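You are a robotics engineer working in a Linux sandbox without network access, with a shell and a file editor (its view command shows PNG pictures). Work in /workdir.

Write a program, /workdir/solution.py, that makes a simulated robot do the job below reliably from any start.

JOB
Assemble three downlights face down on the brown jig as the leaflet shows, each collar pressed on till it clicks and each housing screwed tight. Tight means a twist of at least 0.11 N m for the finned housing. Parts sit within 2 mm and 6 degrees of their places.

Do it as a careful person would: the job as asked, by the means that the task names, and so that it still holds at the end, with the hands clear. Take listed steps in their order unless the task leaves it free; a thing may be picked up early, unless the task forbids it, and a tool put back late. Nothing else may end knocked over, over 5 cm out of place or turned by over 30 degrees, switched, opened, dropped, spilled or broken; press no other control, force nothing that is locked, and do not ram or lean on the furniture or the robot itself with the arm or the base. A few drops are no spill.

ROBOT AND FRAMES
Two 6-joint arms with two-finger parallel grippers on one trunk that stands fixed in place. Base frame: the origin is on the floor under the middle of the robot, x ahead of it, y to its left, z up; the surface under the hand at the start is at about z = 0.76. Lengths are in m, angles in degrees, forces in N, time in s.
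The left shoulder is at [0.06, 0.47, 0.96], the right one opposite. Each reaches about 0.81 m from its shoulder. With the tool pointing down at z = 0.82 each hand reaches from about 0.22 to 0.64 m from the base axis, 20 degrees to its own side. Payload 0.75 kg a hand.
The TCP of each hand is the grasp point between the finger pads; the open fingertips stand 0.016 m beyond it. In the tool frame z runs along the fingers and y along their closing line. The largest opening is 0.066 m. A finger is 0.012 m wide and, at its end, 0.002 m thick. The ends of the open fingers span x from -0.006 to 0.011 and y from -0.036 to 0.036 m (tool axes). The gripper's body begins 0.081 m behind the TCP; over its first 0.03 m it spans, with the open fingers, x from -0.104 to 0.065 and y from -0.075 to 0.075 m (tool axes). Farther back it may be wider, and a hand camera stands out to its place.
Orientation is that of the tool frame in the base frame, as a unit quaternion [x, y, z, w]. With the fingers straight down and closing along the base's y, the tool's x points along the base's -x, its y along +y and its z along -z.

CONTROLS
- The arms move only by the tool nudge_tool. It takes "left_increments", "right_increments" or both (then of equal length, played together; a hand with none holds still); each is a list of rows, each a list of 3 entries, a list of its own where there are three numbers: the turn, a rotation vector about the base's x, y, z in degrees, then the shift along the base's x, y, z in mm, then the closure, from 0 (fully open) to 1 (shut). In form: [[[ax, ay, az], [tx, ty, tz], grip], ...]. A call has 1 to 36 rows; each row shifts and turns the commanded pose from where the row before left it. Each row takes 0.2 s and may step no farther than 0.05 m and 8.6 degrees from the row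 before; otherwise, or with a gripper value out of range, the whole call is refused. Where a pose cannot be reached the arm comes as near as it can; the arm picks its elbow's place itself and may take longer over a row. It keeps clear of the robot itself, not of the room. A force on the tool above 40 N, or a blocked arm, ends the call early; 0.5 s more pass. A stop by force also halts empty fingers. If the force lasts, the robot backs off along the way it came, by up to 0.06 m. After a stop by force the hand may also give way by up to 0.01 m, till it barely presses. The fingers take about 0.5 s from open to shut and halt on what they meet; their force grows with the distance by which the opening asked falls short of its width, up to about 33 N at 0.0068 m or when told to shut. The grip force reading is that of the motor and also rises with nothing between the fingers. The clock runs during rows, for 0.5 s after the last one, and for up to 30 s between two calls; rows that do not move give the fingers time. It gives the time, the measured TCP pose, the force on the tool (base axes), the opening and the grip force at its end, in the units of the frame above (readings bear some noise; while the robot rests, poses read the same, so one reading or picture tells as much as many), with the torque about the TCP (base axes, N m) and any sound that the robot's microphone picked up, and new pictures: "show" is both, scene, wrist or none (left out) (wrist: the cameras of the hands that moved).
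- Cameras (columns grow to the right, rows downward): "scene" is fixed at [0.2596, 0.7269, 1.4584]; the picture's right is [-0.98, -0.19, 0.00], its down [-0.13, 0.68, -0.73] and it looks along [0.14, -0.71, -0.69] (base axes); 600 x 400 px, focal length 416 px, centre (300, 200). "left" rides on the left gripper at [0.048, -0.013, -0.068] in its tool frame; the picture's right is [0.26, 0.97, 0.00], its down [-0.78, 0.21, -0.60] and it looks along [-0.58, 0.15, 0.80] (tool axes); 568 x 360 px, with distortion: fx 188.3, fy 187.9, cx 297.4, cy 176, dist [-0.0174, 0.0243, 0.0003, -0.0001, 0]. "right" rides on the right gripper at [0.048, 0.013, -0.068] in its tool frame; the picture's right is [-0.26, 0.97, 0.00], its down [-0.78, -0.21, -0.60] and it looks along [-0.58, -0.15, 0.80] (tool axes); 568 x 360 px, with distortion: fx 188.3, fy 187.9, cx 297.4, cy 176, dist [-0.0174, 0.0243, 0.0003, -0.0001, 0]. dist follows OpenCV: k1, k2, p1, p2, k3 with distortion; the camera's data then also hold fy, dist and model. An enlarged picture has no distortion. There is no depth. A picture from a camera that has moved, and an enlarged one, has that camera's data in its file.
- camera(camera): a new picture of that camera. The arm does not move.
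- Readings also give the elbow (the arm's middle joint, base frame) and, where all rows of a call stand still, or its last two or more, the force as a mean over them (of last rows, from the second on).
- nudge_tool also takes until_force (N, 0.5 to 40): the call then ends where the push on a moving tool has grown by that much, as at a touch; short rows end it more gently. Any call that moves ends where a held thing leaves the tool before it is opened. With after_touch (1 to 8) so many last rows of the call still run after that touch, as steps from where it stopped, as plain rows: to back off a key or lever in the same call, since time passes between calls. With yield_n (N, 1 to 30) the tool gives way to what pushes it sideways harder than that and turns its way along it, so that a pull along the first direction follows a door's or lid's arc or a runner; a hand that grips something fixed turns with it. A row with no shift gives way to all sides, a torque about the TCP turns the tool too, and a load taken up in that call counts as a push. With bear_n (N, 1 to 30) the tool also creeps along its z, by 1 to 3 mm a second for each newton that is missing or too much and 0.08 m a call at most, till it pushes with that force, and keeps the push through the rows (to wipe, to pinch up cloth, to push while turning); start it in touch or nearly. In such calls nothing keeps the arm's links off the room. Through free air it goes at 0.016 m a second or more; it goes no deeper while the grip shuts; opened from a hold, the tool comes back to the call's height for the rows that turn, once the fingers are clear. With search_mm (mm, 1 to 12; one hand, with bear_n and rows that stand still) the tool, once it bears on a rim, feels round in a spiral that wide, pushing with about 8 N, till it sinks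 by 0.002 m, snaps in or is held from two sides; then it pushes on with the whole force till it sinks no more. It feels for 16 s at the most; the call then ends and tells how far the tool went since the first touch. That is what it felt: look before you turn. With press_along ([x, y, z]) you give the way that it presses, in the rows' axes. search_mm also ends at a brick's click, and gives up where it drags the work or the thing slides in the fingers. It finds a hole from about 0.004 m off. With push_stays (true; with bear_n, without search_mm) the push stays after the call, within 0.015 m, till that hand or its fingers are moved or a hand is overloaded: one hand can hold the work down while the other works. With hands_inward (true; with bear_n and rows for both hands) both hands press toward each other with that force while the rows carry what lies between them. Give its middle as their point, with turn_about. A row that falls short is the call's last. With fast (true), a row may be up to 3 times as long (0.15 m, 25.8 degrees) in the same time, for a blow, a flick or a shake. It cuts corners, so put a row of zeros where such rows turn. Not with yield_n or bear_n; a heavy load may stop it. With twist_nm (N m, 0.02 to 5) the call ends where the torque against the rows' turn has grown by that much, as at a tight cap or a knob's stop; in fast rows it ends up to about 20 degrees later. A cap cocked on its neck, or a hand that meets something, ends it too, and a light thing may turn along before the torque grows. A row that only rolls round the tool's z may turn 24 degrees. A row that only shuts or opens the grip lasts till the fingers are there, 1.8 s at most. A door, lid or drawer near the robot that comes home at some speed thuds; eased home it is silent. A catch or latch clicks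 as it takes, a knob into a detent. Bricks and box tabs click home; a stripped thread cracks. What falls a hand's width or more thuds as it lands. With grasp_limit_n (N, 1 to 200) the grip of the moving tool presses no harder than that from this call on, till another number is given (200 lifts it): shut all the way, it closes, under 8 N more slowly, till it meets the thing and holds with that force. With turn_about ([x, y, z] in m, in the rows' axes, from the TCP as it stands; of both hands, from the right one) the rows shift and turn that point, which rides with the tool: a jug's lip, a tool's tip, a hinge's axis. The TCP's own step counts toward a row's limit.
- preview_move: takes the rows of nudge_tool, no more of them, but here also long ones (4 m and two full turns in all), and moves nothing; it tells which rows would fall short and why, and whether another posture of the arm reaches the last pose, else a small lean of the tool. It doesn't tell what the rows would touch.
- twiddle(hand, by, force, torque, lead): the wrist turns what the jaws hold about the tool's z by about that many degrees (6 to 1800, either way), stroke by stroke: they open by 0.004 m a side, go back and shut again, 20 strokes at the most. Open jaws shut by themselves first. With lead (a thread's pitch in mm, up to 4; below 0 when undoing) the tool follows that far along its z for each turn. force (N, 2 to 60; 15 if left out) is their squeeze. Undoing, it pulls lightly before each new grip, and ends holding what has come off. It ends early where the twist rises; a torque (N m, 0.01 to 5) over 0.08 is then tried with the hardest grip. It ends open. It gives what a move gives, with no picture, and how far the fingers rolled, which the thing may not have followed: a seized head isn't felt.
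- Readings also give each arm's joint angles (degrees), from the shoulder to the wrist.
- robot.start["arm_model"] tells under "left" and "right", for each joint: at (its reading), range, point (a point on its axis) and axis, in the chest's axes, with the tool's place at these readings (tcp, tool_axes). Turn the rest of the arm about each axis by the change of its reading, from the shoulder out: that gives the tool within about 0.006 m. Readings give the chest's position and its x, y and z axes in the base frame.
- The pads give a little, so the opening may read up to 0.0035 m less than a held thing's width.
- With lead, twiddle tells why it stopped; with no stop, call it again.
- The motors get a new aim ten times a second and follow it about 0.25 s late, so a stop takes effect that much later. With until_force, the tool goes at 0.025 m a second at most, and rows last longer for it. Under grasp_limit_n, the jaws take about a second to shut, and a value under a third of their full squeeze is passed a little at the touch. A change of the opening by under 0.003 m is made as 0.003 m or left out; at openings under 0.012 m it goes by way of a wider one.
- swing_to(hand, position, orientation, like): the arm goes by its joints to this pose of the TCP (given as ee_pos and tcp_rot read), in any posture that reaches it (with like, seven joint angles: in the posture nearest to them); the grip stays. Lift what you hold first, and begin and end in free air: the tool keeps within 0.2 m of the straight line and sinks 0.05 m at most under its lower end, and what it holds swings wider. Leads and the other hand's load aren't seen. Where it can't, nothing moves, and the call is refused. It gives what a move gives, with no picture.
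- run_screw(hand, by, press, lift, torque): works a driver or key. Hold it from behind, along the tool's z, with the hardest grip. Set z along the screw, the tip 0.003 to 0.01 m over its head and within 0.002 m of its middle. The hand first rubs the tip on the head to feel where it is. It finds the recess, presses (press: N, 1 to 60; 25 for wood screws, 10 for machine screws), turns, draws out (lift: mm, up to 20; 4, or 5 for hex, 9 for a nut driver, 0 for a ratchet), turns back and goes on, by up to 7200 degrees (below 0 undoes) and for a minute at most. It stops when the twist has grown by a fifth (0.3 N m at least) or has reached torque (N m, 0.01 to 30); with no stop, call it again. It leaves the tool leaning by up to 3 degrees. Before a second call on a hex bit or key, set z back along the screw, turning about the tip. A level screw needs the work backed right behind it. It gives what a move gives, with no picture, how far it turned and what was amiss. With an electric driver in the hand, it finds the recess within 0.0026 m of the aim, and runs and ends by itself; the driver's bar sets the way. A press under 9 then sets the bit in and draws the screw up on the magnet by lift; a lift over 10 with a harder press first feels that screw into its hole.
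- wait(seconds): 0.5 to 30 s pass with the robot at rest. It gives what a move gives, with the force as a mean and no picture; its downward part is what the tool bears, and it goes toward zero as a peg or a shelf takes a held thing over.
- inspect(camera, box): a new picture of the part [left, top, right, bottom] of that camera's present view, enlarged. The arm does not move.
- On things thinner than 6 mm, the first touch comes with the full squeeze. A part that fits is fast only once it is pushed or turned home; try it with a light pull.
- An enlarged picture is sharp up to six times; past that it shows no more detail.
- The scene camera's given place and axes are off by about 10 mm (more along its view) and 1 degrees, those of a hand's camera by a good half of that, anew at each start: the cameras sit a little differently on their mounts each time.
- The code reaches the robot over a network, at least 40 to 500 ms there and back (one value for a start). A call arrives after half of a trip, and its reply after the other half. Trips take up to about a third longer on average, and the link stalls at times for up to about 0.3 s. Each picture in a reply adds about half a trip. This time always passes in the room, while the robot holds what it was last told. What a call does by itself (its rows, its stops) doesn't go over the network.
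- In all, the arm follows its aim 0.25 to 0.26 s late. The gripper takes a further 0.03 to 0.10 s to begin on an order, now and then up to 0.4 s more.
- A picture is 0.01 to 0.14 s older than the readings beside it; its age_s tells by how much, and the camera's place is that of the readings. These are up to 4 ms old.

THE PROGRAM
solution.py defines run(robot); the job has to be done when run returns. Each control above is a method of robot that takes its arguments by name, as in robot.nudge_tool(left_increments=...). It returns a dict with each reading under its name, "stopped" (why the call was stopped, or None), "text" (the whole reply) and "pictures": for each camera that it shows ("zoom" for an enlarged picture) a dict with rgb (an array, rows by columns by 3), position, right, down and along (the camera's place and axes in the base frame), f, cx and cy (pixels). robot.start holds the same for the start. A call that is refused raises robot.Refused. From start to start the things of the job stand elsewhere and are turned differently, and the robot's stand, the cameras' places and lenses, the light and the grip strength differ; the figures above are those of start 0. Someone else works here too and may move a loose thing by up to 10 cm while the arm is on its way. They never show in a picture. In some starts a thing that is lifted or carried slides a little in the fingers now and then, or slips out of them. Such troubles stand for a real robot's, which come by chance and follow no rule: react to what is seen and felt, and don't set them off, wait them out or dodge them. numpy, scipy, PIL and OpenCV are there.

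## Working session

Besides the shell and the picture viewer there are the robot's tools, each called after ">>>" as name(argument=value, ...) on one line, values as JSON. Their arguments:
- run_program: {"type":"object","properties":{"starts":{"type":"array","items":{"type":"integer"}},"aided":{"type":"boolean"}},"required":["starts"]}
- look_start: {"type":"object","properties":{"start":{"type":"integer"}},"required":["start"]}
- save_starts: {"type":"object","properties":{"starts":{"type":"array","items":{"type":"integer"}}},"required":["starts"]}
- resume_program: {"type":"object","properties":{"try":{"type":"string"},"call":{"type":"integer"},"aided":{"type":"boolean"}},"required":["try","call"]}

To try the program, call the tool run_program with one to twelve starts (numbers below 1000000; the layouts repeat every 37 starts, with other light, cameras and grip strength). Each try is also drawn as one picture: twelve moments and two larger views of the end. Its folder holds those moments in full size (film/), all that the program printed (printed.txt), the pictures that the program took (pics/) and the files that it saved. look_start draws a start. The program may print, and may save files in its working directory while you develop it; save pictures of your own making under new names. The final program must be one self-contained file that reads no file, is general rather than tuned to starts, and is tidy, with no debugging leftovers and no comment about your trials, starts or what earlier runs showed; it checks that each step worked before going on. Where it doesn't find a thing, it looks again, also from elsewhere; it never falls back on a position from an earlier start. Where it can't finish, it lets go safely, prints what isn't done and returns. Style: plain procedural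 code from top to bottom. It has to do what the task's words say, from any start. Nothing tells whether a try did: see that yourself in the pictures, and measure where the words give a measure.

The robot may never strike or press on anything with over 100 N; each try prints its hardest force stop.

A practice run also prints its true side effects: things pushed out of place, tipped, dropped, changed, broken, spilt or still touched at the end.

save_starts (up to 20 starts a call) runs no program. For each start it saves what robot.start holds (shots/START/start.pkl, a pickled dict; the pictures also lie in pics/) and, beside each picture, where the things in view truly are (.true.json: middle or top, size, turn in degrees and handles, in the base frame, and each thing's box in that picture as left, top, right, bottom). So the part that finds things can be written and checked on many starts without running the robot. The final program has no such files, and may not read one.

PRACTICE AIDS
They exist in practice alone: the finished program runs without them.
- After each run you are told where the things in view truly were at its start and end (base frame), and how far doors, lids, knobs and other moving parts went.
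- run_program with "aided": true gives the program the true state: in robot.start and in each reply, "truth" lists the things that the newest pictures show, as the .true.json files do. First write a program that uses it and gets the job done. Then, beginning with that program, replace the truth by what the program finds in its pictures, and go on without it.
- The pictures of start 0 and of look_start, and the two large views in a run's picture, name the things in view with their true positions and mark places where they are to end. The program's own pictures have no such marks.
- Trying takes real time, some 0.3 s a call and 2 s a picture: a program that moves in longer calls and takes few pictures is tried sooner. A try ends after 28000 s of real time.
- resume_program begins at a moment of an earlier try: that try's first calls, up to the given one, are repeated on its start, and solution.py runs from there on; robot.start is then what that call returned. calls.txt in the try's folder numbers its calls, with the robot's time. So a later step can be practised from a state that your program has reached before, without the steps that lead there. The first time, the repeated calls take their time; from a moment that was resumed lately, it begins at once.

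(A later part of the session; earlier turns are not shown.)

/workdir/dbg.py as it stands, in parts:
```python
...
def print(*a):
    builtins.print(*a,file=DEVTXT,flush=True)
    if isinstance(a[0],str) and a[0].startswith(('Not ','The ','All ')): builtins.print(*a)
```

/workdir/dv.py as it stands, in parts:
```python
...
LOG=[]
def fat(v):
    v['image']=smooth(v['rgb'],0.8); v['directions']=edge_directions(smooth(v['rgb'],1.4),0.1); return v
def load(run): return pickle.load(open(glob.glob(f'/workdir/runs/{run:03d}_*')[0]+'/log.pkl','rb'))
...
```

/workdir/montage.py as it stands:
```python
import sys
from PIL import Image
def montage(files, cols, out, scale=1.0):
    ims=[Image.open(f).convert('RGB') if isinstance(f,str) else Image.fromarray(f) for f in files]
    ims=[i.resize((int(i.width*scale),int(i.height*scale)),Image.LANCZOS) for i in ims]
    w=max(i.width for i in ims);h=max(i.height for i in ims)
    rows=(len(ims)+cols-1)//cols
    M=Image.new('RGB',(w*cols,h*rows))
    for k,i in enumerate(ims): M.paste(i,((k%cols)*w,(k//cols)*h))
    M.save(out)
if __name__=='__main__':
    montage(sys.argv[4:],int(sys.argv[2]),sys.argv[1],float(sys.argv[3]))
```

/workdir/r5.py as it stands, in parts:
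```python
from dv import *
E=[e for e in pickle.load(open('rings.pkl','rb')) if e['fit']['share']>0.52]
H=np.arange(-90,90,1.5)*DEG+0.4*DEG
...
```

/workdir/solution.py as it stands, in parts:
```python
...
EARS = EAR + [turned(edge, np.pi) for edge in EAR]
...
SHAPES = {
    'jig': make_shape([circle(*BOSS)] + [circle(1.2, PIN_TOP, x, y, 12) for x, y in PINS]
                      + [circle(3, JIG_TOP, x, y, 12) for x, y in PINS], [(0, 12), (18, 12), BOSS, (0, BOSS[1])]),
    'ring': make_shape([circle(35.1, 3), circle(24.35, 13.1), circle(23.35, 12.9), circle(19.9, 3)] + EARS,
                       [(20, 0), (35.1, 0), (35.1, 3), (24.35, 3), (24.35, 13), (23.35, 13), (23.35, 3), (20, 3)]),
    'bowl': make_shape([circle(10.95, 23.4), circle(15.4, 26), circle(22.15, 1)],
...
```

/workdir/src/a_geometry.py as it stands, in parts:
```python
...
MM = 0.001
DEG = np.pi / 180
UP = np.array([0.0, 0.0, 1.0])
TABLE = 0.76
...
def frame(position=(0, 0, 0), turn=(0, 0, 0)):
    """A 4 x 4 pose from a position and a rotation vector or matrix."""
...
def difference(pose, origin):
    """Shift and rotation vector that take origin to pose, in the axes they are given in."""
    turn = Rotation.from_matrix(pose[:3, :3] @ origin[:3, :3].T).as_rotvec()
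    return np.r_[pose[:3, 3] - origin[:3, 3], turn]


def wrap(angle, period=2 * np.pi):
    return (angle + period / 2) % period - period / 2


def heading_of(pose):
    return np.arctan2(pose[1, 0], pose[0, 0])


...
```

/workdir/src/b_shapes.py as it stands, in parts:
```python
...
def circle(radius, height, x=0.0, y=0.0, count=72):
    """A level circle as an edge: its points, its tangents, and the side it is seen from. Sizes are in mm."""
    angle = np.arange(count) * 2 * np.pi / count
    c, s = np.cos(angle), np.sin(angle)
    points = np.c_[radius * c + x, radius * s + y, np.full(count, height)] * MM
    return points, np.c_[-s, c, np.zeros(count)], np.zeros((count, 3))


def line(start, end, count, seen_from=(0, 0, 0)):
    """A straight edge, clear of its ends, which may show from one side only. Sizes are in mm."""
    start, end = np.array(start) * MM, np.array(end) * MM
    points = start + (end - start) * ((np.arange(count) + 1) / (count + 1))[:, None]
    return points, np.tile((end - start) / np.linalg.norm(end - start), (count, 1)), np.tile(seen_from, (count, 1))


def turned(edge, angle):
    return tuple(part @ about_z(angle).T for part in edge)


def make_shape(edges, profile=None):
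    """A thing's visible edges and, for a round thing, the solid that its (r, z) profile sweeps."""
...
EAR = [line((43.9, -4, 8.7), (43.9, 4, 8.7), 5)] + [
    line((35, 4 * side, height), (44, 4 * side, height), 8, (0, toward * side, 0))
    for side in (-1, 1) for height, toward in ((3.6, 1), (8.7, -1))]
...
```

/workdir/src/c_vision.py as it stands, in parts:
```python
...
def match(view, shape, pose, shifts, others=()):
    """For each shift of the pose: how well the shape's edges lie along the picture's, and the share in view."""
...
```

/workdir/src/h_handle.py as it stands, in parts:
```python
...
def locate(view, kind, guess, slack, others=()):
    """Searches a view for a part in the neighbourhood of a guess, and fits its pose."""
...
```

```bash
cd /workdir; cat > r6.py <<'E'
from dv import *
import builtins
E=[e for e in pickle.load(open('rings.pkl','rb')) if e['slack'][0]<0.004]
prof=[(20, 0), (35.1, 0), (35.1, 3), (24.35, 3), (24.35, 13), (23.35, 13), (23.35, 3), (20, 3)]
def sided(c,s): 
    n=c[0]*[1,1,0]; return c[0],c[1],s*n/np.linalg.norm(n,axis=1,keepdims=True)
rest=[circle(24.35, 13.1), circle(23.35, 12.9), circle(19.9, 3)]
V={'ears':[circle(35.1,3)]+rest+EARS,'none':[circle(35.1,3)]+rest,'sil':[sided(circle(35.1,3),-1),sided(circle(35.1,0.4),1)]+rest,'two':[circle(35.1,3),circle(35.1,0.4)]+rest}
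pr=print; print=lambda *a:None
tags=np.array([e['tag'] for e in E])
for e in E: e['view']=dict(e['view'])
res={k:[] for k in V}
for e in E:
    v=fat(dict(e['view']))
    for k in V:
        SHAPES['ring']=make_shape(V[k],prof); LOG.clear()
        f=locate(v,'ring',e['guess'],e['slack'])
        d=difference(f['pose'],e['guess'])/np.repeat([MM,DEG],3); c=(f['pose'][:3,3]-e['guess'][:3,3])@v['camera'][:3,:3]/MM
        res[k].append([f['share'],*c,*d[2:5],(f['pose'][2,3]-TABLE)/MM,np.linalg.norm(f['pose'][:2,2])/DEG])
for t in ('fetch','held','after'):
    for k in V:
        r=np.array(res[k])[tags==t]; med=np.median(r,0)
        pr(t,k,'share',np.percentile(r[:,0],[0,3,10,50]).round(2),'med',med[1:].round(2),'mad',(1.48*np.median(np.abs(r-med),0))[1:].round(2))
E
python3 r6.py
```

```text
       ring 0.82 [-0.228  1.242  0.528  0.072 -0.039  1.245]
       ring 0.81 [-0.215  1.245  0.492  0.09  -0.063  0.001]
       ring 0.81 [-0.181  1.245  0.442  0.077 -0.12  -0.001]
       ring 0.81 [-0.187  1.242  0.452  0.078 -0.114 -0.001]
       ring 0.75 [ 0.011  0.111 -0.009  0.018  0.012  0.827]
       ring 0.72 [ 0.027  0.109 -0.055  0.026 -0.022 -0.001]
       ring 0.72 [ 0.078  0.111 -0.12   0.018 -0.098 -0.006]
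       ring 0.74 [ 0.053  0.109 -0.09   0.022 -0.068 -0.004]
       ring 0.61 [ 0.523 -0.663  0.21  -0.18   0.023  0.286]
       ring 0.62 [ 0.534 -0.668  0.19  -0.185  0.012  0.002]
       ring 0.63 [ 0.63  -0.695  0.086 -0.26  -0.068  0.008]
       ring 0.65 [ 0.582 -0.68   0.141 -0.22  -0.034  0.001]
       ring 0.65 [-0.355  0.31  -0.054  0.179 -0.018  2.925]
       ring 0.62 [-0.334  0.306 -0.071  0.161 -0.033 -0.001]
       ring 0.61 [-0.247  0.272 -0.176  0.11  -0.122 -0.004]
       ring 0.64 [-0.293  0.285 -0.127  0.137 -0.089 -0.002]
       ring 0.71 [-0.443  0.192  0.161  0.082  0.238 -0.716]
       ring 0.73 [-0.436  0.184  0.133  0.051  0.234 -0.001]
       ring 0.74 [-0.328  0.127  0.002 -0.095  0.068 -0.009]
       ring 0.75 [-0.389  0.164  0.087 -0.002  0.136 -0.004]
       ring 0.8 [-0.171 -0.361  0.005  0.006 -0.003 -0.121]
       ring 0.84 [-0.162 -0.367 -0.024  0.011 -0.04  -0.007]
       ring 0.85 [-0.08  -0.403 -0.132 -0.035 -0.153 -0.01 ]
       ring 0.86 [-0.126 -0.381 -0.067 -0.009 -0.096 -0.008]
       ring 0.86 [ 0.649 -0.537 -0.213  0.027 -0.112 -0.257]
       ring 0.86 [ 0.656 -0.532 -0.242  0.041 -0.077 -0.002]
       ring 0.86 [ 0.679 -0.518 -0.276  0.059 -0.114 -0.001]
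       ring 0.86 [ 0.671 -0.523 -0.262  0.055 -0.104 -0.   ]
       ring 0.81 [-0.086  0.048  0.19  -0.03  -0.074 -0.587]
       ring 0.79 [-0.087  0.05   0.184 -0.03  -0.058 -0.004]
       ring 0.8 [-0.043  0.075  0.126 -0.004 -0.111 -0.001]
       ring 0.8 [-0.063  0.062  0.15  -0.013 -0.096 -0.003]
       ring 0.69 [-0.573 -0.425 -0.006 -0.313  0.261 -0.868]
       ring 0.62 [-0.554 -0.444 -0.036 -0.302  0.209  0.004]
       ring 0.64 [-0.505 -0.492 -0.108 -0.367  0.194 -0.001]
       ring 0.65 [-0.529 -0.47  -0.073 -0.335  0.181  0.002]
       ring 0.71 [-0.488  0.102  0.059  0.016  0.092 -0.867]
       ring 0.66 [-0.475  0.092  0.037  0.019  0.082  0.002]
       ring 0.67 [-0.42   0.03  -0.052 -0.066  0.053 -0.001]
       ring 0.68 [-0.446  0.059 -0.009 -0.028  0.07   0.001]
       ring 0.82 [-0.494  0.258  0.292 -0.121  0.134 -0.873]
       ring 0.79 [-0.478  0.246  0.265 -0.129  0.153  0.003]
       ring 0.81 [-0.346  0.16   0.129 -0.277  0.088  0.011]
       ring 0.8 [-0.415  0.205  0.202 -0.206  0.08   0.002]
       ring 0.92 [-0.152  0.838  0.027  0.099  0.01  -1.035]
       ring 0.93 [-0.153  0.841  0.013  0.14   0.002 -0.   ]
       ring 0.93 [-0.119  0.801 -0.054  0.06  -0.065 -0.001]
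       ring 0.94 [-0.132  0.818 -0.027  0.085 -0.039 -0.   ]
       ring 0.82 [ 1.778  1.483 -0.608  0.115 -0.014 -1.213]
       ring 0.8 [ 1.78   1.457 -0.639  0.084 -0.013  0.   ]
       ring 0.85 [ 1.798  1.333 -0.716  0.187  0.015 -0.009]
       ring 0.79 [ 1.785  1.424 -0.67   0.069 -0.011 -0.002]
       ring 0.86 [ 0.03  -0.065  0.128  0.035 -0.057 -0.617]
       ring 0.86 [ 0.034 -0.096  0.092 -0.007 -0.06  -0.007]
       ring 0.86 [ 0.049 -0.275 -0.002  0.077 -0.074 -0.017]
       ring 0.86 [ 0.036 -0.145  0.063 -0.004 -0.075 -0.012]
       ring 0.67 [-0.352  0.687  0.288  0.222  0.199 -0.457]
       ring 0.65 [-0.225  0.586  0.171  0.097  0.062 -0.003]
       ring 0.7 [-0.015  0.463  0.045  0.044 -0.026 -0.002]
       ring 0.67 [-0.076  0.484  0.073  0.105 -0.106 -0.005]
       ring 0.73 [-0.734  0.401 -0.135  0.147  0.123 -0.521]
       ring 0.72 [-0.634  0.296 -0.239  0.12  -0.029 -0.001]
       ring 0.76 [-0.462  0.228 -0.347 -0.033 -0.042 -0.035]
       ring 0.74 [-0.51   0.206 -0.342  0.112 -0.146 -0.002]
       ring 0.76 [-0.538  0.684  0.165  0.203  0.011  0.456]
       ring 0.78 [-0.495  0.637  0.117  0.147 -0.041  0.003]
       ring 0.81 [-0.236  0.467 -0.088  0.016 -0.197 -0.004]
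       ring 0.8 [-0.367  0.541  0.006  0.097 -0.167 -0.001]
       ring 0.82 [ 0.121 -0.461  0.18   0.091  0.087  0.801]
       ring 0.83 [ 0.167 -0.486  0.133  0.062 -0.001 -0.005]
       ring 0.84 [ 0.299 -0.56   0.042  0.063 -0.04  -0.009]
       ring 0.82 [ 0.222 -0.519  0.088  0.044 -0.055 -0.005]
       ring 0.83 [-0.211  0.497  0.612 -0.168 -0.217  1.593]
       ring 0.81 [-0.211  0.494  0.601 -0.151 -0.205 -0.   ]
       ring 0.86 [-0.063  0.738  0.36  -0.265 -0.204 -0.067]
       ring 0.8 [-0.164  0.548  0.537 -0.13  -0.199  0.01 ]
       ring 0.86 [-0.313  0.064  0.095  0.046 -0.182  0.736]
       ring 0.84 [-0.292  0.082  0.057  0.091 -0.161  0.025]
       ring 0.87 [-0.185  0.223 -0.03  -0.048 -0.061  0.001]
       ring 0.85 [-0.204  0.196  0.004 -0.078 -0.053 -0.037]
       ring 0.69 [-0.372 -0.286 -0.61  -0.201  0.528  1.092]
       ring 0.67 [-0.303 -0.388 -0.728 -0.148  0.401 -0.001]
       ring 0.72 [-0.125 -0.551 -0.874 -0.253  0.233  0.012]
       ring 0.7 [-0.187 -0.516 -0.84  -0.194  0.249  0.002]
       ring 0.73 [-0.619  0.197 -0.026  0.125 -0.005  0.74 ]
       ring 0.71 [-0.562  0.139 -0.084  0.153 -0.102 -0.   ]
       ring 0.77 [-0.413  0.001 -0.219  0.101 -0.178  0.002]
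       ring 0.74 [-0.465  0.042 -0.177  0.111 -0.195 -0.   ]
       ring 0.75 [-0.629 -0.103  0.144  0.045 -0.066  0.731]
       ring 0.79 [-0.641 -0.109  0.122  0.186 -0.113 -0.002]
       ring 0.8 [-0.405 -0.274 -0.052  0.139 -0.312 -0.004]
       ring 0.79 [-0.508 -0.191  0.029  0.104 -0.221 -0.001]
       ring 0.8 [ 0.194  0.333  0.241  0.177 -0.189  0.862]
       ring 0.79 [ 0.21   0.318  0.212  0.229 -0.208  0.004]
       ring 0.81 [ 0.386  0.181  0.066  0.109 -0.276  0.005]
       ring 0.79 [ 0.285  0.25   0.148  0.16  -0.271 -0.   ]
       ring 0.89 [-1.211  0.563 -0.625  0.07  -0.113 -0.711]
       ring 0.88 [-1.213  0.562 -0.636  0.095 -0.135  0.003]
       ring 0.86 [-1.158  0.523 -0.713  0.067 -0.17  -0.004]
       ring 0.86 [-1.189  0.545 -0.672  0.08  -0.157  0.002]
       ring 0.81 [ 0.13   0.116 -0.01   0.139  0.12  -0.608]
       ring 0.81 [ 0.086  0.142 -0.013  0.109  0.035  0.016]
       ring 0.83 [ 0.199  0.045 -0.107  0.177  0.079  0.068]
       ring 0.79 [ 0.147  0.088 -0.067  0.131  0.033  0.035]
       ring 0.67 [-0.615 -0.11  -3.085 -0.65   0.129  0.219]
       ring 0.72 [-0.622 -0.097 -3.073 -0.608  0.118  0.002]
       ring 0.75 [-0.503 -0.25  -3.234 -0.729  0.206 -0.   ]
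       ring 0.72 [-0.547 -0.199 -3.186 -0.696  0.135 -0.001]
       ring 0.93 [-0.504 -2.075  0.028 -0.085  0.13   0.782]
       ring 0.92 [-0.501 -2.065  0.001 -0.091  0.113 -0.002]
       ring 0.92 [-0.46  -2.033 -0.078 -0.031  0.068 -0.   ]
       ring 0.92 [-0.477 -2.046 -0.046 -0.056  0.075 -0.001]
       ring 0.86 [-0.169 -0.089  0.095 -0.024  0.013  0.838]
       ring 0.85 [-0.163 -0.072  0.049 -0.007 -0.057  0.   ]
       ring 0.85 [-0.096 -0.02  -0.05   0.052 -0.086  0.002]
       ring 0.86 [-0.132 -0.046  0.     0.026 -0.081  0.002]
       ring 0.74 [-0.018 -0.412  0.217  0.263  0.086 -2.076]
       ring 0.72 [ 0.026 -0.348  0.097  0.099 -0.156 -0.001]
       ring 0.72 [ 0.131 -0.266 -0.052  0.13  -0.25   0.002]
       ring 0.73 [ 0.09  -0.299  0.007  0.113 -0.224  0.002]
       ring 0.74 [-0.095 -0.154 -0.162  0.004 -0.007  0.613]
       ring 0.77 [-0.079 -0.142 -0.204  0.019 -0.063 -0.001]
       ring 0.76 [ 0.024 -0.064 -0.344 -0.025 -0.157  0.003]
       ring 0.78 [-0.021 -0.099 -0.282 -0.008 -0.124  0.002]
       ring 0.8 [-0.001 -0.158 -0.238 -0.201  0.052  0.487]
       ring 0.83 [ 0.014 -0.151 -0.265 -0.227  0.018  0.005]
       ring 0.83 [ 0.13  -0.078 -0.415 -0.185 -0.08   0.008]
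       ring 0.84 [ 0.068 -0.112 -0.347 -0.193 -0.054  0.009]
       ring 0.84 [-0.172  0.046  0.179 -0.045  0.15   0.258]
       ring 0.88 [-0.159  0.054  0.153 -0.066  0.124  0.006]
       ring 0.88 [-0.078  0.112  0.03  -0.004 -0.002  0.011]
       ring 0.89 [-0.121  0.081  0.092 -0.025  0.053  0.008]
       ring 0.82 [ 0.234  0.688  0.025 -0.049 -0.083 -0.394]
       ring 0.87 [ 0.235  0.688  0.014 -0.058 -0.064  0.003]
       ring 0.87 [ 0.325  0.674 -0.078 -0.067 -0.118  0.009]
       ring 0.85 [ 0.268  0.683 -0.023 -0.065 -0.098  0.003]
       ring 0.86 [ 0.097  0.525  0.107 -0.001 -0.054 -0.925]
       ring 0.86 [ 0.076  0.529  0.12  -0.01  -0.041  0.004]
       ring 0.86 [0.209 0.499 0.032 0.045 0.007 0.02 ]
       ring 0.85 [ 0.134  0.518  0.075  0.    -0.053 -0.001]
       ring 0.71 [ 0.094 -0.532 -0.039 -0.037 -0.171 -0.885]
       ring 0.7 [ 0.093 -0.526 -0.014 -0.019  0.01   0.004]
       ring 0.73 [ 0.211 -0.595 -0.067  0.002  0.297  0.004]
       ring 0.71 [ 0.173 -0.563 -0.017  0.032  0.288  0.017]
       ring 0.85 [ 1.245  0.229 -0.589  0.141 -0.15  -1.467]
       ring 0.85 [ 1.244  0.243 -0.587  0.122 -0.114  0.002]
       ring 0.85 [ 1.324  0.178 -0.693  0.107 -0.158 -0.014]
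       ring 0.83 [ 1.277  0.217 -0.634  0.104 -0.149 -0.003]
       ring 0.8 [-0.     0.118  0.073 -0.024 -0.046 -0.8  ]
       ring 0.79 [-0.019  0.135  0.09  -0.022 -0.024 -0.01 ]
       ring 0.82 [0.087 0.039 0.005 0.067 0.023 0.019]
       ring 0.77 [ 0.012  0.108  0.051 -0.027 -0.056 -0.008]
       ring 0.72 [-0.138 -0.138  0.    -0.023  0.275 -1.01 ]
       ring 0.69 [-0.14  -0.132  0.016  0.054  0.382  0.001]
       ring 0.75 [-0.043 -0.249 -0.092  0.001  0.471  0.003]
       ring 0.72 [-0.07  -0.215 -0.058  0.027  0.446  0.004]
       ring 0.86 [-1.356 -0.936  0.281 -0.099 -0.075 -0.789]
       ring 0.86 [-1.369 -0.894  0.23  -0.102 -0.12   0.008]
       ring 0.86 [-1.449 -0.608 -0.035 -0.179 -0.273 -0.079]
       ring 0.82 [-1.444 -0.653  0.006 -0.165 -0.269 -0.073]
       ring 0.88 [ 0.153 -0.234  0.022  0.012 -0.005 -0.918]
       ring 0.88 [ 0.142 -0.197 -0.013 -0.012 -0.064  0.023]
       ring 0.88 [ 0.14  -0.062 -0.107 -0.027 -0.033  0.001]
       ring 0.86 [ 0.109 -0.015 -0.155  0.009 -0.106 -0.03 ]
       ring 0.7 [ 0.044 -0.634  0.403  0.113  0.006 -0.822]
       ring 0.66 [ 0.081 -0.57   0.337 -0.019 -0.115  0.001]
       ring 0.74 [ 0.235 -0.463  0.237 -0.06  -0.033 -0.004]
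       ring 0.71 [ 0.218 -0.463  0.216  0.    -0.201  0.   ]
       ring 0.7 [ 0.005 -0.003 -0.232  0.055  0.086 -0.682]
       ring 0.67 [ 0.04   0.044 -0.294 -0.025 -0.     0.001]
       ring 0.72 [ 0.105  0.077 -0.246 -0.318  0.464 -0.003]
       ring 0.7 [ 0.108  0.079 -0.268 -0.206  0.362 -0.005]
       ring 0.82 [-0.258 -0.088  0.276 -0.148  0.28  -0.733]
       ring 0.84 [-0.246 -0.064  0.245 -0.186  0.224  0.   ]
       ring 0.86 [-0.039  0.139  0.036 -0.136  0.073  0.005]
       ring 0.84 [-0.17  -0.007  0.181 -0.143  0.155  0.   ]
       ring 0.86 [ 0.19   0.359  0.202 -0.048  0.077  0.345]
       ring 0.87 [ 0.205  0.374  0.172 -0.063  0.049  0.003]
       ring 0.89 [ 0.335  0.484  0.074 -0.161  0.075 -0.001]
       ring 0.87 [ 0.244  0.405  0.14  -0.073  0.046 -0.002]
       ring 0.9 [-0.662 -0.833 -0.125  0.146  0.144  1.522]
       ring 0.89 [-0.651 -0.831 -0.154  0.118  0.164 -0.001]
       ring 0.88 [-0.603 -0.848 -0.221  0.09   0.113 -0.002]
       ring 0.88 [-0.627 -0.839 -0.194  0.105  0.115 -0.006]
       ring 0.8 [ 0.105 -0.29   0.179  0.014 -0.008  0.641]
       ring 0.79 [ 0.116 -0.289  0.155 -0.002  0.008  0.003]
       ring 0.79 [ 0.184 -0.31   0.071 -0.025 -0.062 -0.004]
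       ring 0.79 [ 0.147 -0.298  0.116 -0.016 -0.031 -0.002]
       ring 0.75 [ 0.24   0.084  0.325  0.136 -0.108  0.719]
       ring 0.7 [ 0.215  0.095  0.297  0.089 -0.239  0.001]
       ring 0.71 [ 0.279  0.177  0.195  0.172 -0.231  0.003]
       ring 0.7 [ 0.254  0.142  0.235  0.145 -0.231  0.002]
       ring 0.76 [ 0.031  0.053 -0.379  0.132  0.034  0.905]
       ring 0.74 [ 0.013  0.065 -0.408  0.106 -0.061 -0.001]
       ring 0.74 [ 0.076  0.15  -0.51   0.177 -0.029 -0.002]
       ring 0.73 [ 0.051  0.118 -0.476  0.155 -0.067 -0.001]
       ring 0.81 [ 0.219  0.022 -0.073 -0.05   0.147  0.726]
       ring 0.79 [ 0.23   0.039 -0.092 -0.07   0.15  -0.003]
       ring 0.8 [ 0.327  0.135 -0.219  0.033  0.161 -0.001]
       ring 0.78 [ 0.269  0.081 -0.143 -0.029  0.143 -0.001]
       ring 0.87 [ 0.18  -0.706  0.18  -0.084  0.001  1.146]
       ring 0.88 [ 0.182 -0.703  0.165 -0.113 -0.018 -0.002]
       ring 0.85 [ 0.224 -0.641  0.084 -0.034 -0.044 -0.001]
       ring 0.87 [ 0.204 -0.67   0.123 -0.065 -0.039 -0.002]
       ring 0.86 [-0.273 -0.774  0.408  0.007 -0.112 -0.908]
       ring 0.83 [-0.26  -0.762  0.377  0.028 -0.102 -0.001]
       ring 0.86 [-0.17  -0.624  0.202  0.073 -0.086  0.012]
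       ring 0.84 [-0.182 -0.65   0.235  0.065 -0.075  0.026]
       ring 0.83 [ 0.021  0.108 -0.152 -0.149 -0.009 -0.844]
       ring 0.81 [ 0.034  0.132 -0.166 -0.184  0.037 -0.025]
       ring 0.84 [ 0.105  0.259 -0.287 -0.171  0.034 -0.003]
       ring 0.81 [ 0.067  0.171 -0.231 -0.07   0.041 -0.012]
       ring 0.69 [-0.586 -0.125 -0.006  0.062  0.118 -1.006]
       ring 0.66 [-0.56  -0.166 -0.067  0.113 -0.002 -0.002]
       ring 0.7 [-0.308 -0.434 -0.383  0.07  -0.278 -0.021]
       ring 0.67 [-0.376 -0.335 -0.278  0.085 -0.19  -0.012]
       ring 0.74 [-0.971  0.354 -0.76   0.264 -0.031 -0.587]
       ring 0.7 [-0.919  0.298 -0.836  0.291 -0.127 -0.004]
       ring 0.75 [-0.776  0.163 -1.007  0.213 -0.239 -0.008]
       ring 0.72 [-0.824  0.203 -0.95   0.263 -0.215 -0.009]
       ring 0.79 [-0.865  0.258 -0.444  0.675  0.398 -0.479]
       ring 0.8 [-0.847  0.234 -0.496  0.728  0.364 -0.002]
       ring 0.82 [-0.585  0.045 -0.703  0.535  0.042  0.005]
       ring 0.8 [-0.74   0.145 -0.6    0.673  0.194  0.001]
       ring 0.83 [ 0.266 -0.321  0.174  0.057 -0.008 -0.858]
       ring 0.83 [ 0.274 -0.323  0.168  0.084 -0.021 -0.002]
       ring 0.85 [ 0.394 -0.409  0.051  0.078 -0.005  0.014]
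       ring 0.82 [ 0.32  -0.358  0.112  0.056 -0.059 -0.   ]
       ring 0.83 [ 1.559 -0.33   0.382 -0.015 -0.03   0.608]
       ring 0.82 [ 1.552 -0.339  0.371 -0.022 -0.041 -0.005]
       ring 0.86 [ 1.679 -0.208  0.251 -0.099  0.059 -0.01 ]
       ring 0.82 [ 1.619 -0.26   0.292 -0.044 -0.028 -0.012]
       ring 0.87 [-0.036 -0.331 -0.292 -0.111  0.129  0.637]
       ring 0.87 [-0.057 -0.347 -0.305 -0.058  0.023  0.003]
       ring 0.9 [ 0.096 -0.214 -0.426 -0.058  0.152  0.036]
       ring 0.87 [-0.014 -0.303 -0.337 -0.081  0.051 -0.003]
       ring 0.61 [ 0.31   0.406  0.201  1.553 -0.683  0.427]
       ring 0.69 [ 0.534  0.801  0.146  0.425 -0.138 -0.007]
       ring 0.73 [ 0.66   0.896  0.082  0.489  0.105 -0.008]
       ring 0.71 [ 0.629  0.862  0.099  0.505  0.046 -0.009]
       ring 0.7 [ 0.104  0.282 -0.015  0.097  0.028 -0.976]
       ring 0.75 [ 0.096  0.288 -0.016  0.063 -0.043 -0.009]
       ring 0.79 [ 0.201  0.38  -0.074  0.065  0.202 -0.005]
       ring 0.77 [ 0.162  0.334 -0.045  0.091  0.148 -0.007]
       ring 0.42 [ 0.218 -2.11  -1.314 -1.126  1.002 -0.8  ]
       ring 0.42 [-0.378 -1.077 -1.35  -0.275  0.148 -0.004]
       ring 0.45 [-0.732 -3.124 -1.004 -0.166 -1.371 -0.063]
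< truncated lines 248-894 >
... -0.037 -0.   ]
       ring 0.83 [ 0.38   0.223  0.075  0.045 -0.083 -0.001]
       ring 0.83 [ 0.348  0.181  0.138 -0.005 -0.059 -0.   ]
       ring 0.86 [ 0.089  1.801  0.789 -0.129 -0.175  1.364]
       ring 0.87 [ 0.086  1.799  0.791 -0.114 -0.136 -0.004]
       ring 0.86 [ 0.169  1.823  0.688 -0.121 -0.178  0.013]
       ring 0.86 [ 0.119  1.809  0.746 -0.115 -0.169 -0.003]
       ring 0.78 [ 0.06   0.067  0.022 -0.063 -0.057 -0.089]
       ring 0.77 [ 0.061  0.066  0.015 -0.053 -0.034 -0.005]
       ring 0.79 [ 0.153  0.096 -0.096 -0.038 -0.106  0.005]
       ring 0.79 [ 0.12   0.082 -0.059 -0.046 -0.086  0.007]
       ring 0.81 [-0.004 -0.546 -0.116 -0.002  0.101  0.077]
       ring 0.81 [-0.015 -0.527 -0.092  0.021  0.147  0.003]
       ring 0.8 [ 0.094 -0.611 -0.165  0.041  0.381  0.004]
       ring 0.79 [ 0.027 -0.557 -0.114  0.04   0.23  -0.   ]
       ring 0.88 [-1.112 -1.142 -0.087 -0.04  -0.049 -0.447]
       ring 0.88 [-1.109 -1.123 -0.135 -0.042 -0.085 -0.003]
       ring 0.89 [-1.044 -1.009 -0.271  0.005 -0.099  0.018]
       ring 0.86 [-1.087 -1.078 -0.198  0.002 -0.112  0.002]
       ring 0.85 [ 0.055  0.288 -0.005 -0.03  -0.013 -0.777]
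       ring 0.84 [ 0.055  0.302 -0.039 -0.036 -0.06  -0.005]
       ring 0.86 [ 0.155  0.454 -0.156 -0.063  0.012  0.006]
       ring 0.81 [ 0.081  0.349 -0.086 -0.004 -0.071  0.005]
       ring 0.7 [-0.446 -0.428 -0.057  0.288  0.161 -0.857]
       ring 0.64 [-0.389 -0.335 -0.165  0.222  0.008 -0.003]
       ring 0.71 [-0.253 -0.181 -0.316  0.141 -0.159  0.002]
       ring 0.66 [-0.28  -0.199 -0.29   0.111 -0.146  0.003]
       ring 0.73 [-0.06   0.073  0.018 -0.003  0.035 -0.767]
       ring 0.7 [-0.004  0.182 -0.102 -0.064 -0.127  0.002]
       ring 0.77 [ 0.145  0.336 -0.28   0.025 -0.272  0.001]
       ring 0.72 [ 0.107  0.31  -0.234 -0.042 -0.241  0.003]
       ring 0.78 [-0.027  0.106  0.076 -0.538  0.406 -1.011]
       ring 0.8 [-0.049  0.139  0.014 -0.575  0.377  0.001]
       ring 0.83 [ 0.192  0.368 -0.208 -0.294  0.323 -0.002]
       ring 0.8 [ 0.089  0.235 -0.055 -0.468  0.226 -0.   ]
       ring 0.78 [-0.607 -0.178  0.129 -0.074  0.114 -0.43 ]
       ring 0.76 [-0.615 -0.187  0.098 -0.061  0.036  0.004]
       ring 0.82 [-0.473 -0.007 -0.052 -0.191  0.033  0.006]
       ring 0.78 [-0.525 -0.064 -0.026 -0.05  -0.021  0.006]
       ring 0.86 [-0.52  -0.338 -0.727 -0.012  0.044 -1.828]
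       ring 0.84 [-0.508 -0.332 -0.758 -0.029  0.027  0.   ]
       ring 0.84 [-0.486 -0.325 -0.792 -0.013 -0.014  0.002]
       ring 0.85 [-0.494 -0.328 -0.779 -0.014 -0.005  0.002]
       ring 0.84 [ 0.083  0.028  0.101 -0.041  0.034 -0.886]
       ring 0.85 [ 0.093  0.038  0.066 -0.047  0.006  0.   ]
       ring 0.84 [ 0.133  0.055  0.009 -0.037 -0.058  0.002]
       ring 0.85 [ 0.115  0.047  0.035 -0.041 -0.036  0.001]
       ring 0.66 [ 0.122 -0.215  0.226  0.026 -0.009 -0.783]
       ring 0.63 [ 0.143 -0.187  0.161  0.023 -0.11  -0.   ]
       ring 0.63 [ 0.197 -0.159  0.11   0.069 -0.08   0.   ]
       ring 0.65 [ 0.173 -0.173  0.137  0.055 -0.091  0.   ]
       ring 0.7 [ 0.31  -0.237  0.13  -0.141 -0.035 -0.661]
       ring 0.64 [ 0.318 -0.219  0.057 -0.162 -0.275 -0.004]
       ring 0.64 [ 0.375 -0.186  0.012 -0.149 -0.206  0.001]
       ring 0.66 [ 0.349 -0.203  0.041 -0.151 -0.216  0.002]
       ring 0.84 [ 0.02  -0.073  0.34  -0.084  0.019 -0.669]
       ring 0.84 [ 0.035 -0.059  0.301 -0.088 -0.04   0.001]
       ring 0.84 [ 0.083 -0.03   0.239 -0.029 -0.076  0.005]
       ring 0.85 [ 0.057 -0.042  0.266 -0.053 -0.072  0.003]
       ring 0.88 [ 0.166  0.379  0.137 -0.09  -0.017 -0.775]
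       ring 0.89 [ 0.174  0.388  0.108 -0.122 -0.061  0.003]
       ring 0.88 [ 0.21   0.416  0.042 -0.086 -0.124  0.005]
       ring 0.89 [ 0.194  0.405  0.07  -0.095 -0.101  0.004]
       ring 0.89 [-0.912 -0.099  0.379  0.102  0.095  1.009]
       ring 0.88 [-0.906 -0.108  0.344  0.119  0.062  0.001]
       ring 0.87 [-0.864 -0.141  0.277  0.068  0.003 -0.001]
       ring 0.88 [-0.883 -0.125  0.307  0.088  0.021  0.   ]
       ring 0.84 [-0.015  0.006 -0.23  -0.03   0.01  -0.785]
       ring 0.81 [-0.009 -0.008 -0.267  0.011 -0.038  0.003]
       ring 0.81 [ 0.046 -0.049 -0.339 -0.017 -0.087 -0.003]
       ring 0.82 [ 0.015 -0.025 -0.299 -0.008 -0.067 -0.001]
       ring 0.69 [ 0.767  0.606 -0.081  0.088  0.208 -0.819]
       ring 0.69 [ 0.795  0.562 -0.161  0.025  0.133 -0.001]
       ring 0.7 [ 0.89   0.46  -0.277 -0.     0.014 -0.   ]
       ring 0.7 [ 0.846  0.511 -0.228 -0.026  0.048 -0.   ]
       ring 0.88 [ 1.143  0.529 -1.088 -0.049  0.079 -0.913]
       ring 0.87 [ 1.149  0.534 -1.13  -0.049  0.042  0.001]
       ring 0.86 [ 1.169  0.547 -1.164 -0.022  0.005  0.003]
       ring 0.87 [ 1.164  0.544 -1.157 -0.028  0.012  0.003]
       ring 0.88 [-0.131  0.213  0.278 -0.063  0.009 -0.871]
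       ring 0.87 [-0.123  0.218  0.254 -0.069 -0.011 -0.   ]
       ring 0.87 [-0.101  0.231  0.218 -0.046 -0.048  0.   ]
       ring 0.87 [-0.109  0.227  0.231 -0.048 -0.038  0.   ]
       ring 0.73 [-0.111 -0.35  -0.269  0.015 -0.059 -0.88 ]
       ring 0.7 [-0.096 -0.33  -0.343  0.026 -0.178  0.   ]
       ring 0.7 [-0.055 -0.314 -0.385  0.025 -0.205  0.002]
       ring 0.71 [-0.076 -0.319 -0.367  0.038 -0.195  0.001]
       ring 0.72 [ 0.037 -0.157  0.272 -0.034  0.046 -0.759]
       ring 0.7 [ 0.053 -0.14   0.208 -0.081 -0.06  -0.002]
       ring 0.7 [ 0.087 -0.119  0.163 -0.048 -0.102 -0.001]
       ring 0.71 [ 0.07  -0.13   0.185 -0.061 -0.089 -0.001]
       ring 0.8 [-0.134 -0.167  0.147 -0.191 -0.099 -0.662]
       ring 0.81 [-0.117 -0.158  0.112 -0.189 -0.141 -0.002]
       ring 0.8 [-0.069 -0.134  0.051 -0.135 -0.208 -0.004]
       ring 0.81 [-0.094 -0.146  0.081 -0.163 -0.182 -0.003]
       ring 0.85 [ 0.116 -0.181  0.163 -0.071 -0.044 -0.772]
       ring 0.82 [ 0.141 -0.181  0.099 -0.132 -0.12  -0.002]
       ring 0.83 [ 0.182 -0.16   0.035 -0.102 -0.198 -0.011]
       ring 0.84 [ 0.162 -0.166  0.066 -0.115 -0.166 -0.004]
       ring 0.79 [-1.184  0.378  0.013  0.142  0.088  0.437]
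       ring 0.78 [-1.173  0.363 -0.023  0.157  0.055 -0.   ]
       ring 0.81 [-1.062  0.261 -0.147  0.137  0.052 -0.015]
       ring 0.78 [-1.125  0.315 -0.083  0.132  0.035 -0.01 ]
       ring 0.82 [ 0.195 -0.035 -0.029  0.075  0.057 -0.496]
       ring 0.8 [ 0.219 -0.069 -0.069  0.088  0.022 -0.004]
       ring 0.82 [ 0.341 -0.178 -0.174  0.099 -0.003 -0.011]
       ring 0.81 [ 0.272 -0.118 -0.113  0.098  0.014 -0.003]
       ring 0.68 [ 0.965  0.076  0.219 -0.214  0.096  0.684]
       ring 0.68 [ 1.041 -0.024  0.097 -0.151 -0.047 -0.   ]
       ring 0.73 [ 1.167 -0.12   0.03  -0.087  0.004 -0.   ]
       ring 0.7 [ 1.128 -0.101  0.035 -0.11  -0.099 -0.004]
       ring 0.71 [ 0.14   0.547 -0.285  0.053 -0.045  0.701]
       ring 0.72 [ 0.169  0.5   -0.339  0.078 -0.116 -0.   ]
       ring 0.76 [ 0.32   0.394 -0.457 -0.01  -0.167  0.001]
       ring 0.74 [ 0.26   0.428 -0.416  0.021 -0.19  -0.   ]
       ring 0.72 [ 0.186  0.811 -0.432  0.181 -0.06   0.458]
       ring 0.75 [ 0.203  0.782 -0.473  0.237 -0.149 -0.001]
       ring 0.78 [ 0.433  0.646 -0.624  0.127 -0.243  0.002]
       ring 0.77 [ 0.318  0.708 -0.55   0.161 -0.225 -0.003]
       ring 0.82 [-0.06   0.494  0.117  0.122 -0.068  0.727]
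       ring 0.83 [-0.051  0.485  0.097  0.158 -0.077  0.   ]
       ring 0.88 [ 0.116  0.383  0.003  0.152 -0.018 -0.003]
       ring 0.85 [ 0.044  0.417  0.032  0.15  -0.123 -0.005]
       ring 0.9 [ 0.422 -0.907  0.369 -0.035 -0.014  0.772]
       ring 0.91 [ 0.421 -0.913  0.367 -0.039  0.032  0.001]
       ring 0.89 [ 0.475 -0.862  0.276  0.016 -0.003  0.   ]
       ring 0.89 [ 0.461 -0.877  0.299  0.006  0.003  0.012]
       ring 0.85 [ 0.021 -0.021 -0.11  -0.034  0.083  0.906]
       ring 0.84 [ 0.05  -0.006 -0.14  -0.042  0.149  0.02 ]
       ring 0.87 [ 0.147  0.068 -0.234 -0.032  0.225  0.056]
       ring 0.85 [ 0.106  0.038 -0.197 -0.034  0.171  0.048]
       ring 0.73 [-0.132 -0.797 -0.087 -0.282 -0.056  0.741]
       ring 0.69 [-0.158 -0.77  -0.044 -0.15  -0.064  0.002]
       ring 0.72 [-0.116 -0.908 -0.147 -0.124 -0.106  0.014]
       ring 0.7 [-0.128 -0.861 -0.123 -0.182 -0.097  0.009]
       ring 0.76 [-0.023 -0.45   0.068 -0.018  0.081  0.847]
       ring 0.73 [-0.032 -0.471  0.053  0.024  0.037  0.001]
       ring 0.75 [ 0.013 -0.592 -0.056 -0.042  0.004  0.003]
       ring 0.75 [-0.005 -0.533 -0.007 -0.032  0.026  0.002]
       ring 0.84 [ 0.158 -0.485  0.392  0.137  0.158  0.925]
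       ring 0.82 [ 0.145 -0.47   0.422  0.306  0.161  0.003]
       ring 0.84 [ 0.192 -0.657  0.288  0.345  0.008  0.005]
       ring 0.82 [ 0.169 -0.536  0.367  0.27   0.118  0.004]
       ring 0.86 [ 0.079 -0.512  0.168  0.168  0.138  1.125]
       ring 0.86 [ 0.073 -0.504  0.176  0.216  0.144 -0.001]
       ring 0.85 [ 0.11  -0.572  0.093  0.152  0.132  0.001]
       ring 0.84 [ 0.092 -0.544  0.124  0.168  0.131 -0.   ]
       ring 0.89 [ 1.802  1.652 -2.651 -0.018 -0.128 -1.146]
       ring 0.89 [ 1.81   1.648 -2.68  -0.008 -0.106  0.036]
       ring 0.88 [ 1.821  1.642 -2.695 -0.021 -0.127 -0.016]
       ring 0.88 [ 1.83   1.638 -2.709 -0.029 -0.129 -0.02 ]
       ring 0.87 [ 0.001 -0.128  0.343 -0.066 -0.082 -0.69 ]
       ring 0.85 [ 0.012 -0.132  0.322 -0.073 -0.076 -0.006]
       ring 0.85 [ 0.03  -0.144  0.296 -0.088 -0.101 -0.009]
       ring 0.85 [ 0.029 -0.145  0.296 -0.08  -0.103 -0.003]
       ring 0.78 [ 0.224 -0.26   0.07  -0.168  0.041 -0.614]
       ring 0.76 [ 0.238 -0.264  0.051 -0.173  0.092  0.004]
       ring 0.76 [ 0.259 -0.282  0.022 -0.204  0.064  0.001]
       ring 0.76 [ 0.254 -0.278  0.027 -0.199  0.067  0.002]
       ring 0.9 [ 0.646 -2.594  0.294 -0.046 -0.003 -0.714]
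       ring 0.9 [ 0.645 -2.588  0.261 -0.018 -0.03  -0.019]
       ring 0.89 [ 0.654 -2.532  0.18   0.018 -0.069  0.008]
       ring 0.9 [ 0.653 -2.555  0.212  0.012 -0.064 -0.002]
       ring 0.87 [ 0.024 -0.029  0.118 -0.017  0.004 -0.929]
       ring 0.86 [ 0.021 -0.014  0.074 -0.016 -0.036 -0.003]
       ring 0.86 [ 0.035  0.081 -0.052  0.078 -0.106 -0.004]
       ring 0.87 [ 0.03   0.019  0.028  0.025 -0.055 -0.001]
       ring 0.74 [ 0.22   0.118  0.508  0.048 -0.205 -0.845]
       ring 0.73 [ 0.241  0.134  0.452  0.029 -0.271 -0.   ]
       ring 0.72 [ 0.338  0.191  0.329  0.103 -0.378  0.004]
       ring 0.74 [ 0.291  0.166  0.384  0.078 -0.336  0.002]
       ring 0.79 [ 0.098 -0.525  0.014 -0.073  0.085 -0.774]
       ring 0.78 [ 0.122 -0.495 -0.043 -0.111  0.029  0.012]
       ring 0.76 [ 0.212 -0.451 -0.158 -0.027 -0.062  0.001]
       ring 0.78 [ 0.163 -0.465 -0.119 -0.042 -0.051  0.013]
       ring 0.81 [ 0.051 -0.361  0.327 -0.092  0.155 -0.85 ]
       ring 0.85 [ 0.071 -0.343  0.282 -0.073  0.109  0.003]
       ring 0.82 [ 0.164 -0.297  0.164 -0.003  0.009 -0.002]
       ring 0.84 [ 0.12  -0.316  0.212 -0.02   0.04   0.001]
       ring 0.9 [-0.118 -0.749  0.161 -0.034  0.161 -0.841]
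       ring 0.9 [-0.107 -0.742  0.126 -0.058  0.116 -0.001]
       ring 0.9 [-0.048 -0.707  0.037  0.008  0.022 -0.003]
       ring 0.9 [-0.072 -0.72   0.072 -0.011  0.055 -0.002]
       ring 0.91 [ 1.383  1.955 -1.103 -0.27  -0.029  0.498]
       ring 0.9 [ 1.388  1.955 -1.122 -0.298 -0.022  0.001]
       ring 0.9 [ 1.411  1.954 -1.155 -0.3   -0.066  0.001]
       ring 0.91 [ 1.411  1.954 -1.155 -0.301 -0.067  0.002]
       ring 0.9 [ 0.208  0.005  0.106 -0.062 -0.078  0.123]
       ring 0.89 [ 0.216  0.01   0.086 -0.075 -0.08   0.014]
       ring 0.9 [ 0.251  0.011  0.043 -0.066 -0.141  0.029]
       ring 0.9 [ 0.24   0.009  0.056 -0.069 -0.124  0.025]
       ring 0.79 [ 0.009 -0.522  0.43  -0.16   0.051  0.617]
       ring 0.76 [ 0.022 -0.523  0.422 -0.157  0.184  0.003]
       ring 0.76 [ 0.058 -0.553  0.375 -0.201  0.146 -0.   ]
       ring 0.78 [ 0.046 -0.543  0.389 -0.195  0.153  0.001]
       ring 0.89 [-0.817 -2.969  0.297 -0.046 -0.051  0.45 ]
       ring 0.89 [-0.818 -2.962  0.262 -0.032 -0.07  -0.004]
       ring 0.89 [-0.82  -2.93   0.213  0.022 -0.062 -0.001]
       ring 0.9 [-0.82  -2.934  0.221  0.015 -0.056 -0.001]
       ring 0.86 [ 0.272  0.054  0.116 -0.01  -0.007  0.926]
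       ring 0.85 [ 0.269  0.07   0.067  0.022 -0.025 -0.001]
       ring 0.85 [ 0.27   0.126 -0.006  0.095 -0.022  0.005]
       ring 0.86 [ 0.269  0.103  0.023  0.067 -0.023  0.002]
       ring 0.74 [ 0.236 -0.127  0.33  -0.06  -0.04   0.844]
       ring 0.71 [ 0.257 -0.091  0.252 -0.007 -0.117 -0.002]
       ring 0.72 [ 0.363 -0.038  0.117  0.079 -0.238  0.001]
       ring 0.74 [ 0.318 -0.056  0.169  0.052 -0.191 -0.   ]
       ring 0.77 [-0.295 -0.342  0.031 -0.012  0.188 -0.7  ]
       ring 0.75 [-0.274 -0.316 -0.027  0.009  0.126 -0.001]
       ring 0.76 [-0.169 -0.26  -0.171  0.107 -0.008  0.001]
       ring 0.77 [-0.216 -0.285 -0.109  0.067  0.046  0.   ]
       ring 0.82 [-0.128 -0.504  0.179 -0.209  0.267 -0.884]
       ring 0.82 [-0.105 -0.476  0.128 -0.127  0.23   0.   ]
       ring 0.81 [ 0.001 -0.424 -0.004 -0.047  0.121  0.   ]
       ring 0.82 [-0.05  -0.446  0.054 -0.071  0.16  -0.001]
       ring 0.86 [ 0.266  0.088  0.13  -0.066  0.202 -0.816]
       ring 0.87 [ 0.284  0.099  0.087 -0.078  0.157  0.002]
       ring 0.87 [ 0.368  0.152 -0.04  -0.075  0.047 -0.01 ]
       ring 0.87 [ 0.322  0.12   0.027 -0.05   0.098  0.002]
fetch ears share [0.7  0.74 0.8  0.85] med [ 0.03 -0.01 -0.12  0.05 -0.01 -0.01  0.02  0.14] mad [0.38 0.29 0.27 0.27 0.08 0.07 0.54 0.08]
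fetch none share [0.67 0.72 0.78 0.84] med [ 0.03 -0.03 -0.09  0.01 -0.   -0.03 -0.02  0.15] mad [0.38 0.29 0.26 0.27 0.08 0.07 0.57 0.08]
fetch sil share [0.67 0.72 0.78 0.85] med [ 0.03 -0.02  0.06 -0.08  0.02 -0.07 -0.13  0.17] mad [0.38 0.31 0.3  0.29 0.08 0.07 0.59 0.09]
fetch two share [0.69 0.74 0.77 0.83] med [ 0.03 -0.03 -0.01 -0.02  0.01 -0.06 -0.07  0.15] mad [0.38 0.3  0.26 0.26 0.08 0.06 0.54 0.08]
held ears share [0.42 0.61 0.65 0.73] med [-0.05  0.04 -0.06  0.06 -0.01  0.05 29.05  0.25] mad [ 0.33  0.33  0.31  0.23  0.2   0.12 18.06  0.17]
held none share [0.42 0.59 0.63 0.71] med [-0.06  0.03  0.    0.01 -0.03 -0.02 29.01  0.25] mad [ 0.34  0.33  0.3   0.25  0.18  0.15 17.99  0.17]
held sil share [0.45 0.61 0.63 0.74] med [-0.07  0.07  0.2  -0.11 -0.03 -0.06 28.9   0.23] mad [ 0.33  0.35  0.32  0.24  0.15  0.18 17.95  0.15]
held two share [0.44 0.6  0.65 0.72] med [-0.07  0.05  0.13 -0.05 -0.03 -0.07 28.95  0.22] mad [ 0.34  0.34  0.31  0.26  0.18  0.18 17.92  0.17]
after ears share [0.76 0.77 0.78 0.84] med [-0.07  0.18 -0.03  0.16 -0.03  0.04 12.1   0.13] mad [0.39 0.25 0.27 0.06 0.1  0.12 0.32 0.07]
after none share [0.76 0.76 0.78 0.84] med [-0.08  0.17  0.03  0.12 -0.03 -0.   12.05  0.14] mad [0.39 0.25 0.27 0.07 0.13 0.1  0.32 0.08]
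after sil share [0.76 0.77 0.81 0.85] med [-0.08  0.19  0.19  0.03  0.01 -0.07 11.95  0.16] mad [0.4  0.24 0.31 0.08 0.13 0.11 0.29 0.09]
after two share [0.76 0.77 0.78 0.84] med [-0.08  0.18  0.11  0.08 -0.01 -0.06 11.99  0.11] mad [0.4  0.24 0.26 0.07 0.1  0.1  0.31 0.06]
```

```bash
cd /workdir; cp old/src_036/*.py src/; python3 - <<'E'
p='src/b_shapes.py'; s=open(p).read()
a=s.index('EAR = ['); b=s.index('FIN = ')
s=s[:a]+'''EAR = ([line((x, -4, z), (x, 4, z), 4) for x, z in ((30.9, 8.7), (35.1, 10.3), (39, 10.3), (43.9, 8.7))]
       + [line((31, y, z), (44, y, z), 5) for y in (-4, 4) for z in (3.6, 8.7)])
EARS = EAR + [turned(edge, np.pi) for edge in EAR]
'''+s[b:]
open(p,'w').write(s)
s=open('dv.py').read()
s+='''
def quiet(): globals()['print']=lambda *a:None
def things(T): return T['things'] if isinstance(T,dict) else T
'''
open('dv.py','w').write(s)
E
cat > r7.py <<'E'
from dv import *
import dv; quiet()
E=[e for e in pickle.load(open('rings.pkl','rb')) if e['fit']['share']>0.52]
H=np.arange(-90,90,1.5)*DEG+0.4*DEG
top=[e for e in EAR if e[0][0,2]>0.005]
V={'all':make_shape(EARS),'top':make_shape(top+[turned(e,np.pi) for e in top])}
res={k:[] for k in V}
for e in E:
    v=fat(dict(e['view'])); P=e['fit']['pose']; P=P@frame(turn=wrap(e['yaw']*DEG-heading_of(P),np.pi)*UP)
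    for k,sh in V.items():
        sc=np.array([np.prod(match(v,sh,P@frame(turn=h*UP),np.zeros((1,3)))) for h in H])
        res[k].append([H[sc.argmax()]/DEG,sc[np.abs(H)<3.1*DEG].max(),sc[np.abs(H)>6*DEG].max()])
tags=np.array([e['tag'] for e in E])
for k in V:
    for t in ('fetch','held','after'):
        r=np.array(res[k])[tags==t]
        print(k,t,len(r),'bad',(np.abs(r[:,0])>3.1).sum(),'rms',np.sqrt(np.mean(r[np.abs(r[:,0])<=3.1,0]**2)).round(2),'margin',np.percentile(r[:,1]-r[:,2],[0,2,10,50]),'true',np.percentile(r[:,1],[0,5]),'false',r[:,2].max())
E
python3 r7.py
```

```text
all fetch 108 bad 0 rms 0.56 margin [0.394 0.417 0.45  0.531] true [0.518 0.559] false 0.25159825889856563
all held 135 bad 0 rms 0.48 margin [0.081 0.201 0.243 0.423] true [0.292 0.331] false 0.26304057056417235
all after 36 bad 0 rms 0.53 margin [0.293 0.317 0.365 0.432] true [0.462 0.476] false 0.20045587163906403
top fetch 108 bad 0 rms 0.57 margin [0.473 0.516 0.573 0.634] true [0.707 0.769] false 0.37979055360099623
top held 135 bad 0 rms 0.5 margin [0.123 0.264 0.357 0.564] true [0.433 0.491] false 0.3521222762880702
top after 36 bad 0 rms 0.55 margin [0.493 0.5   0.514 0.617] true [0.697 0.738] false 0.3275680164464576
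```

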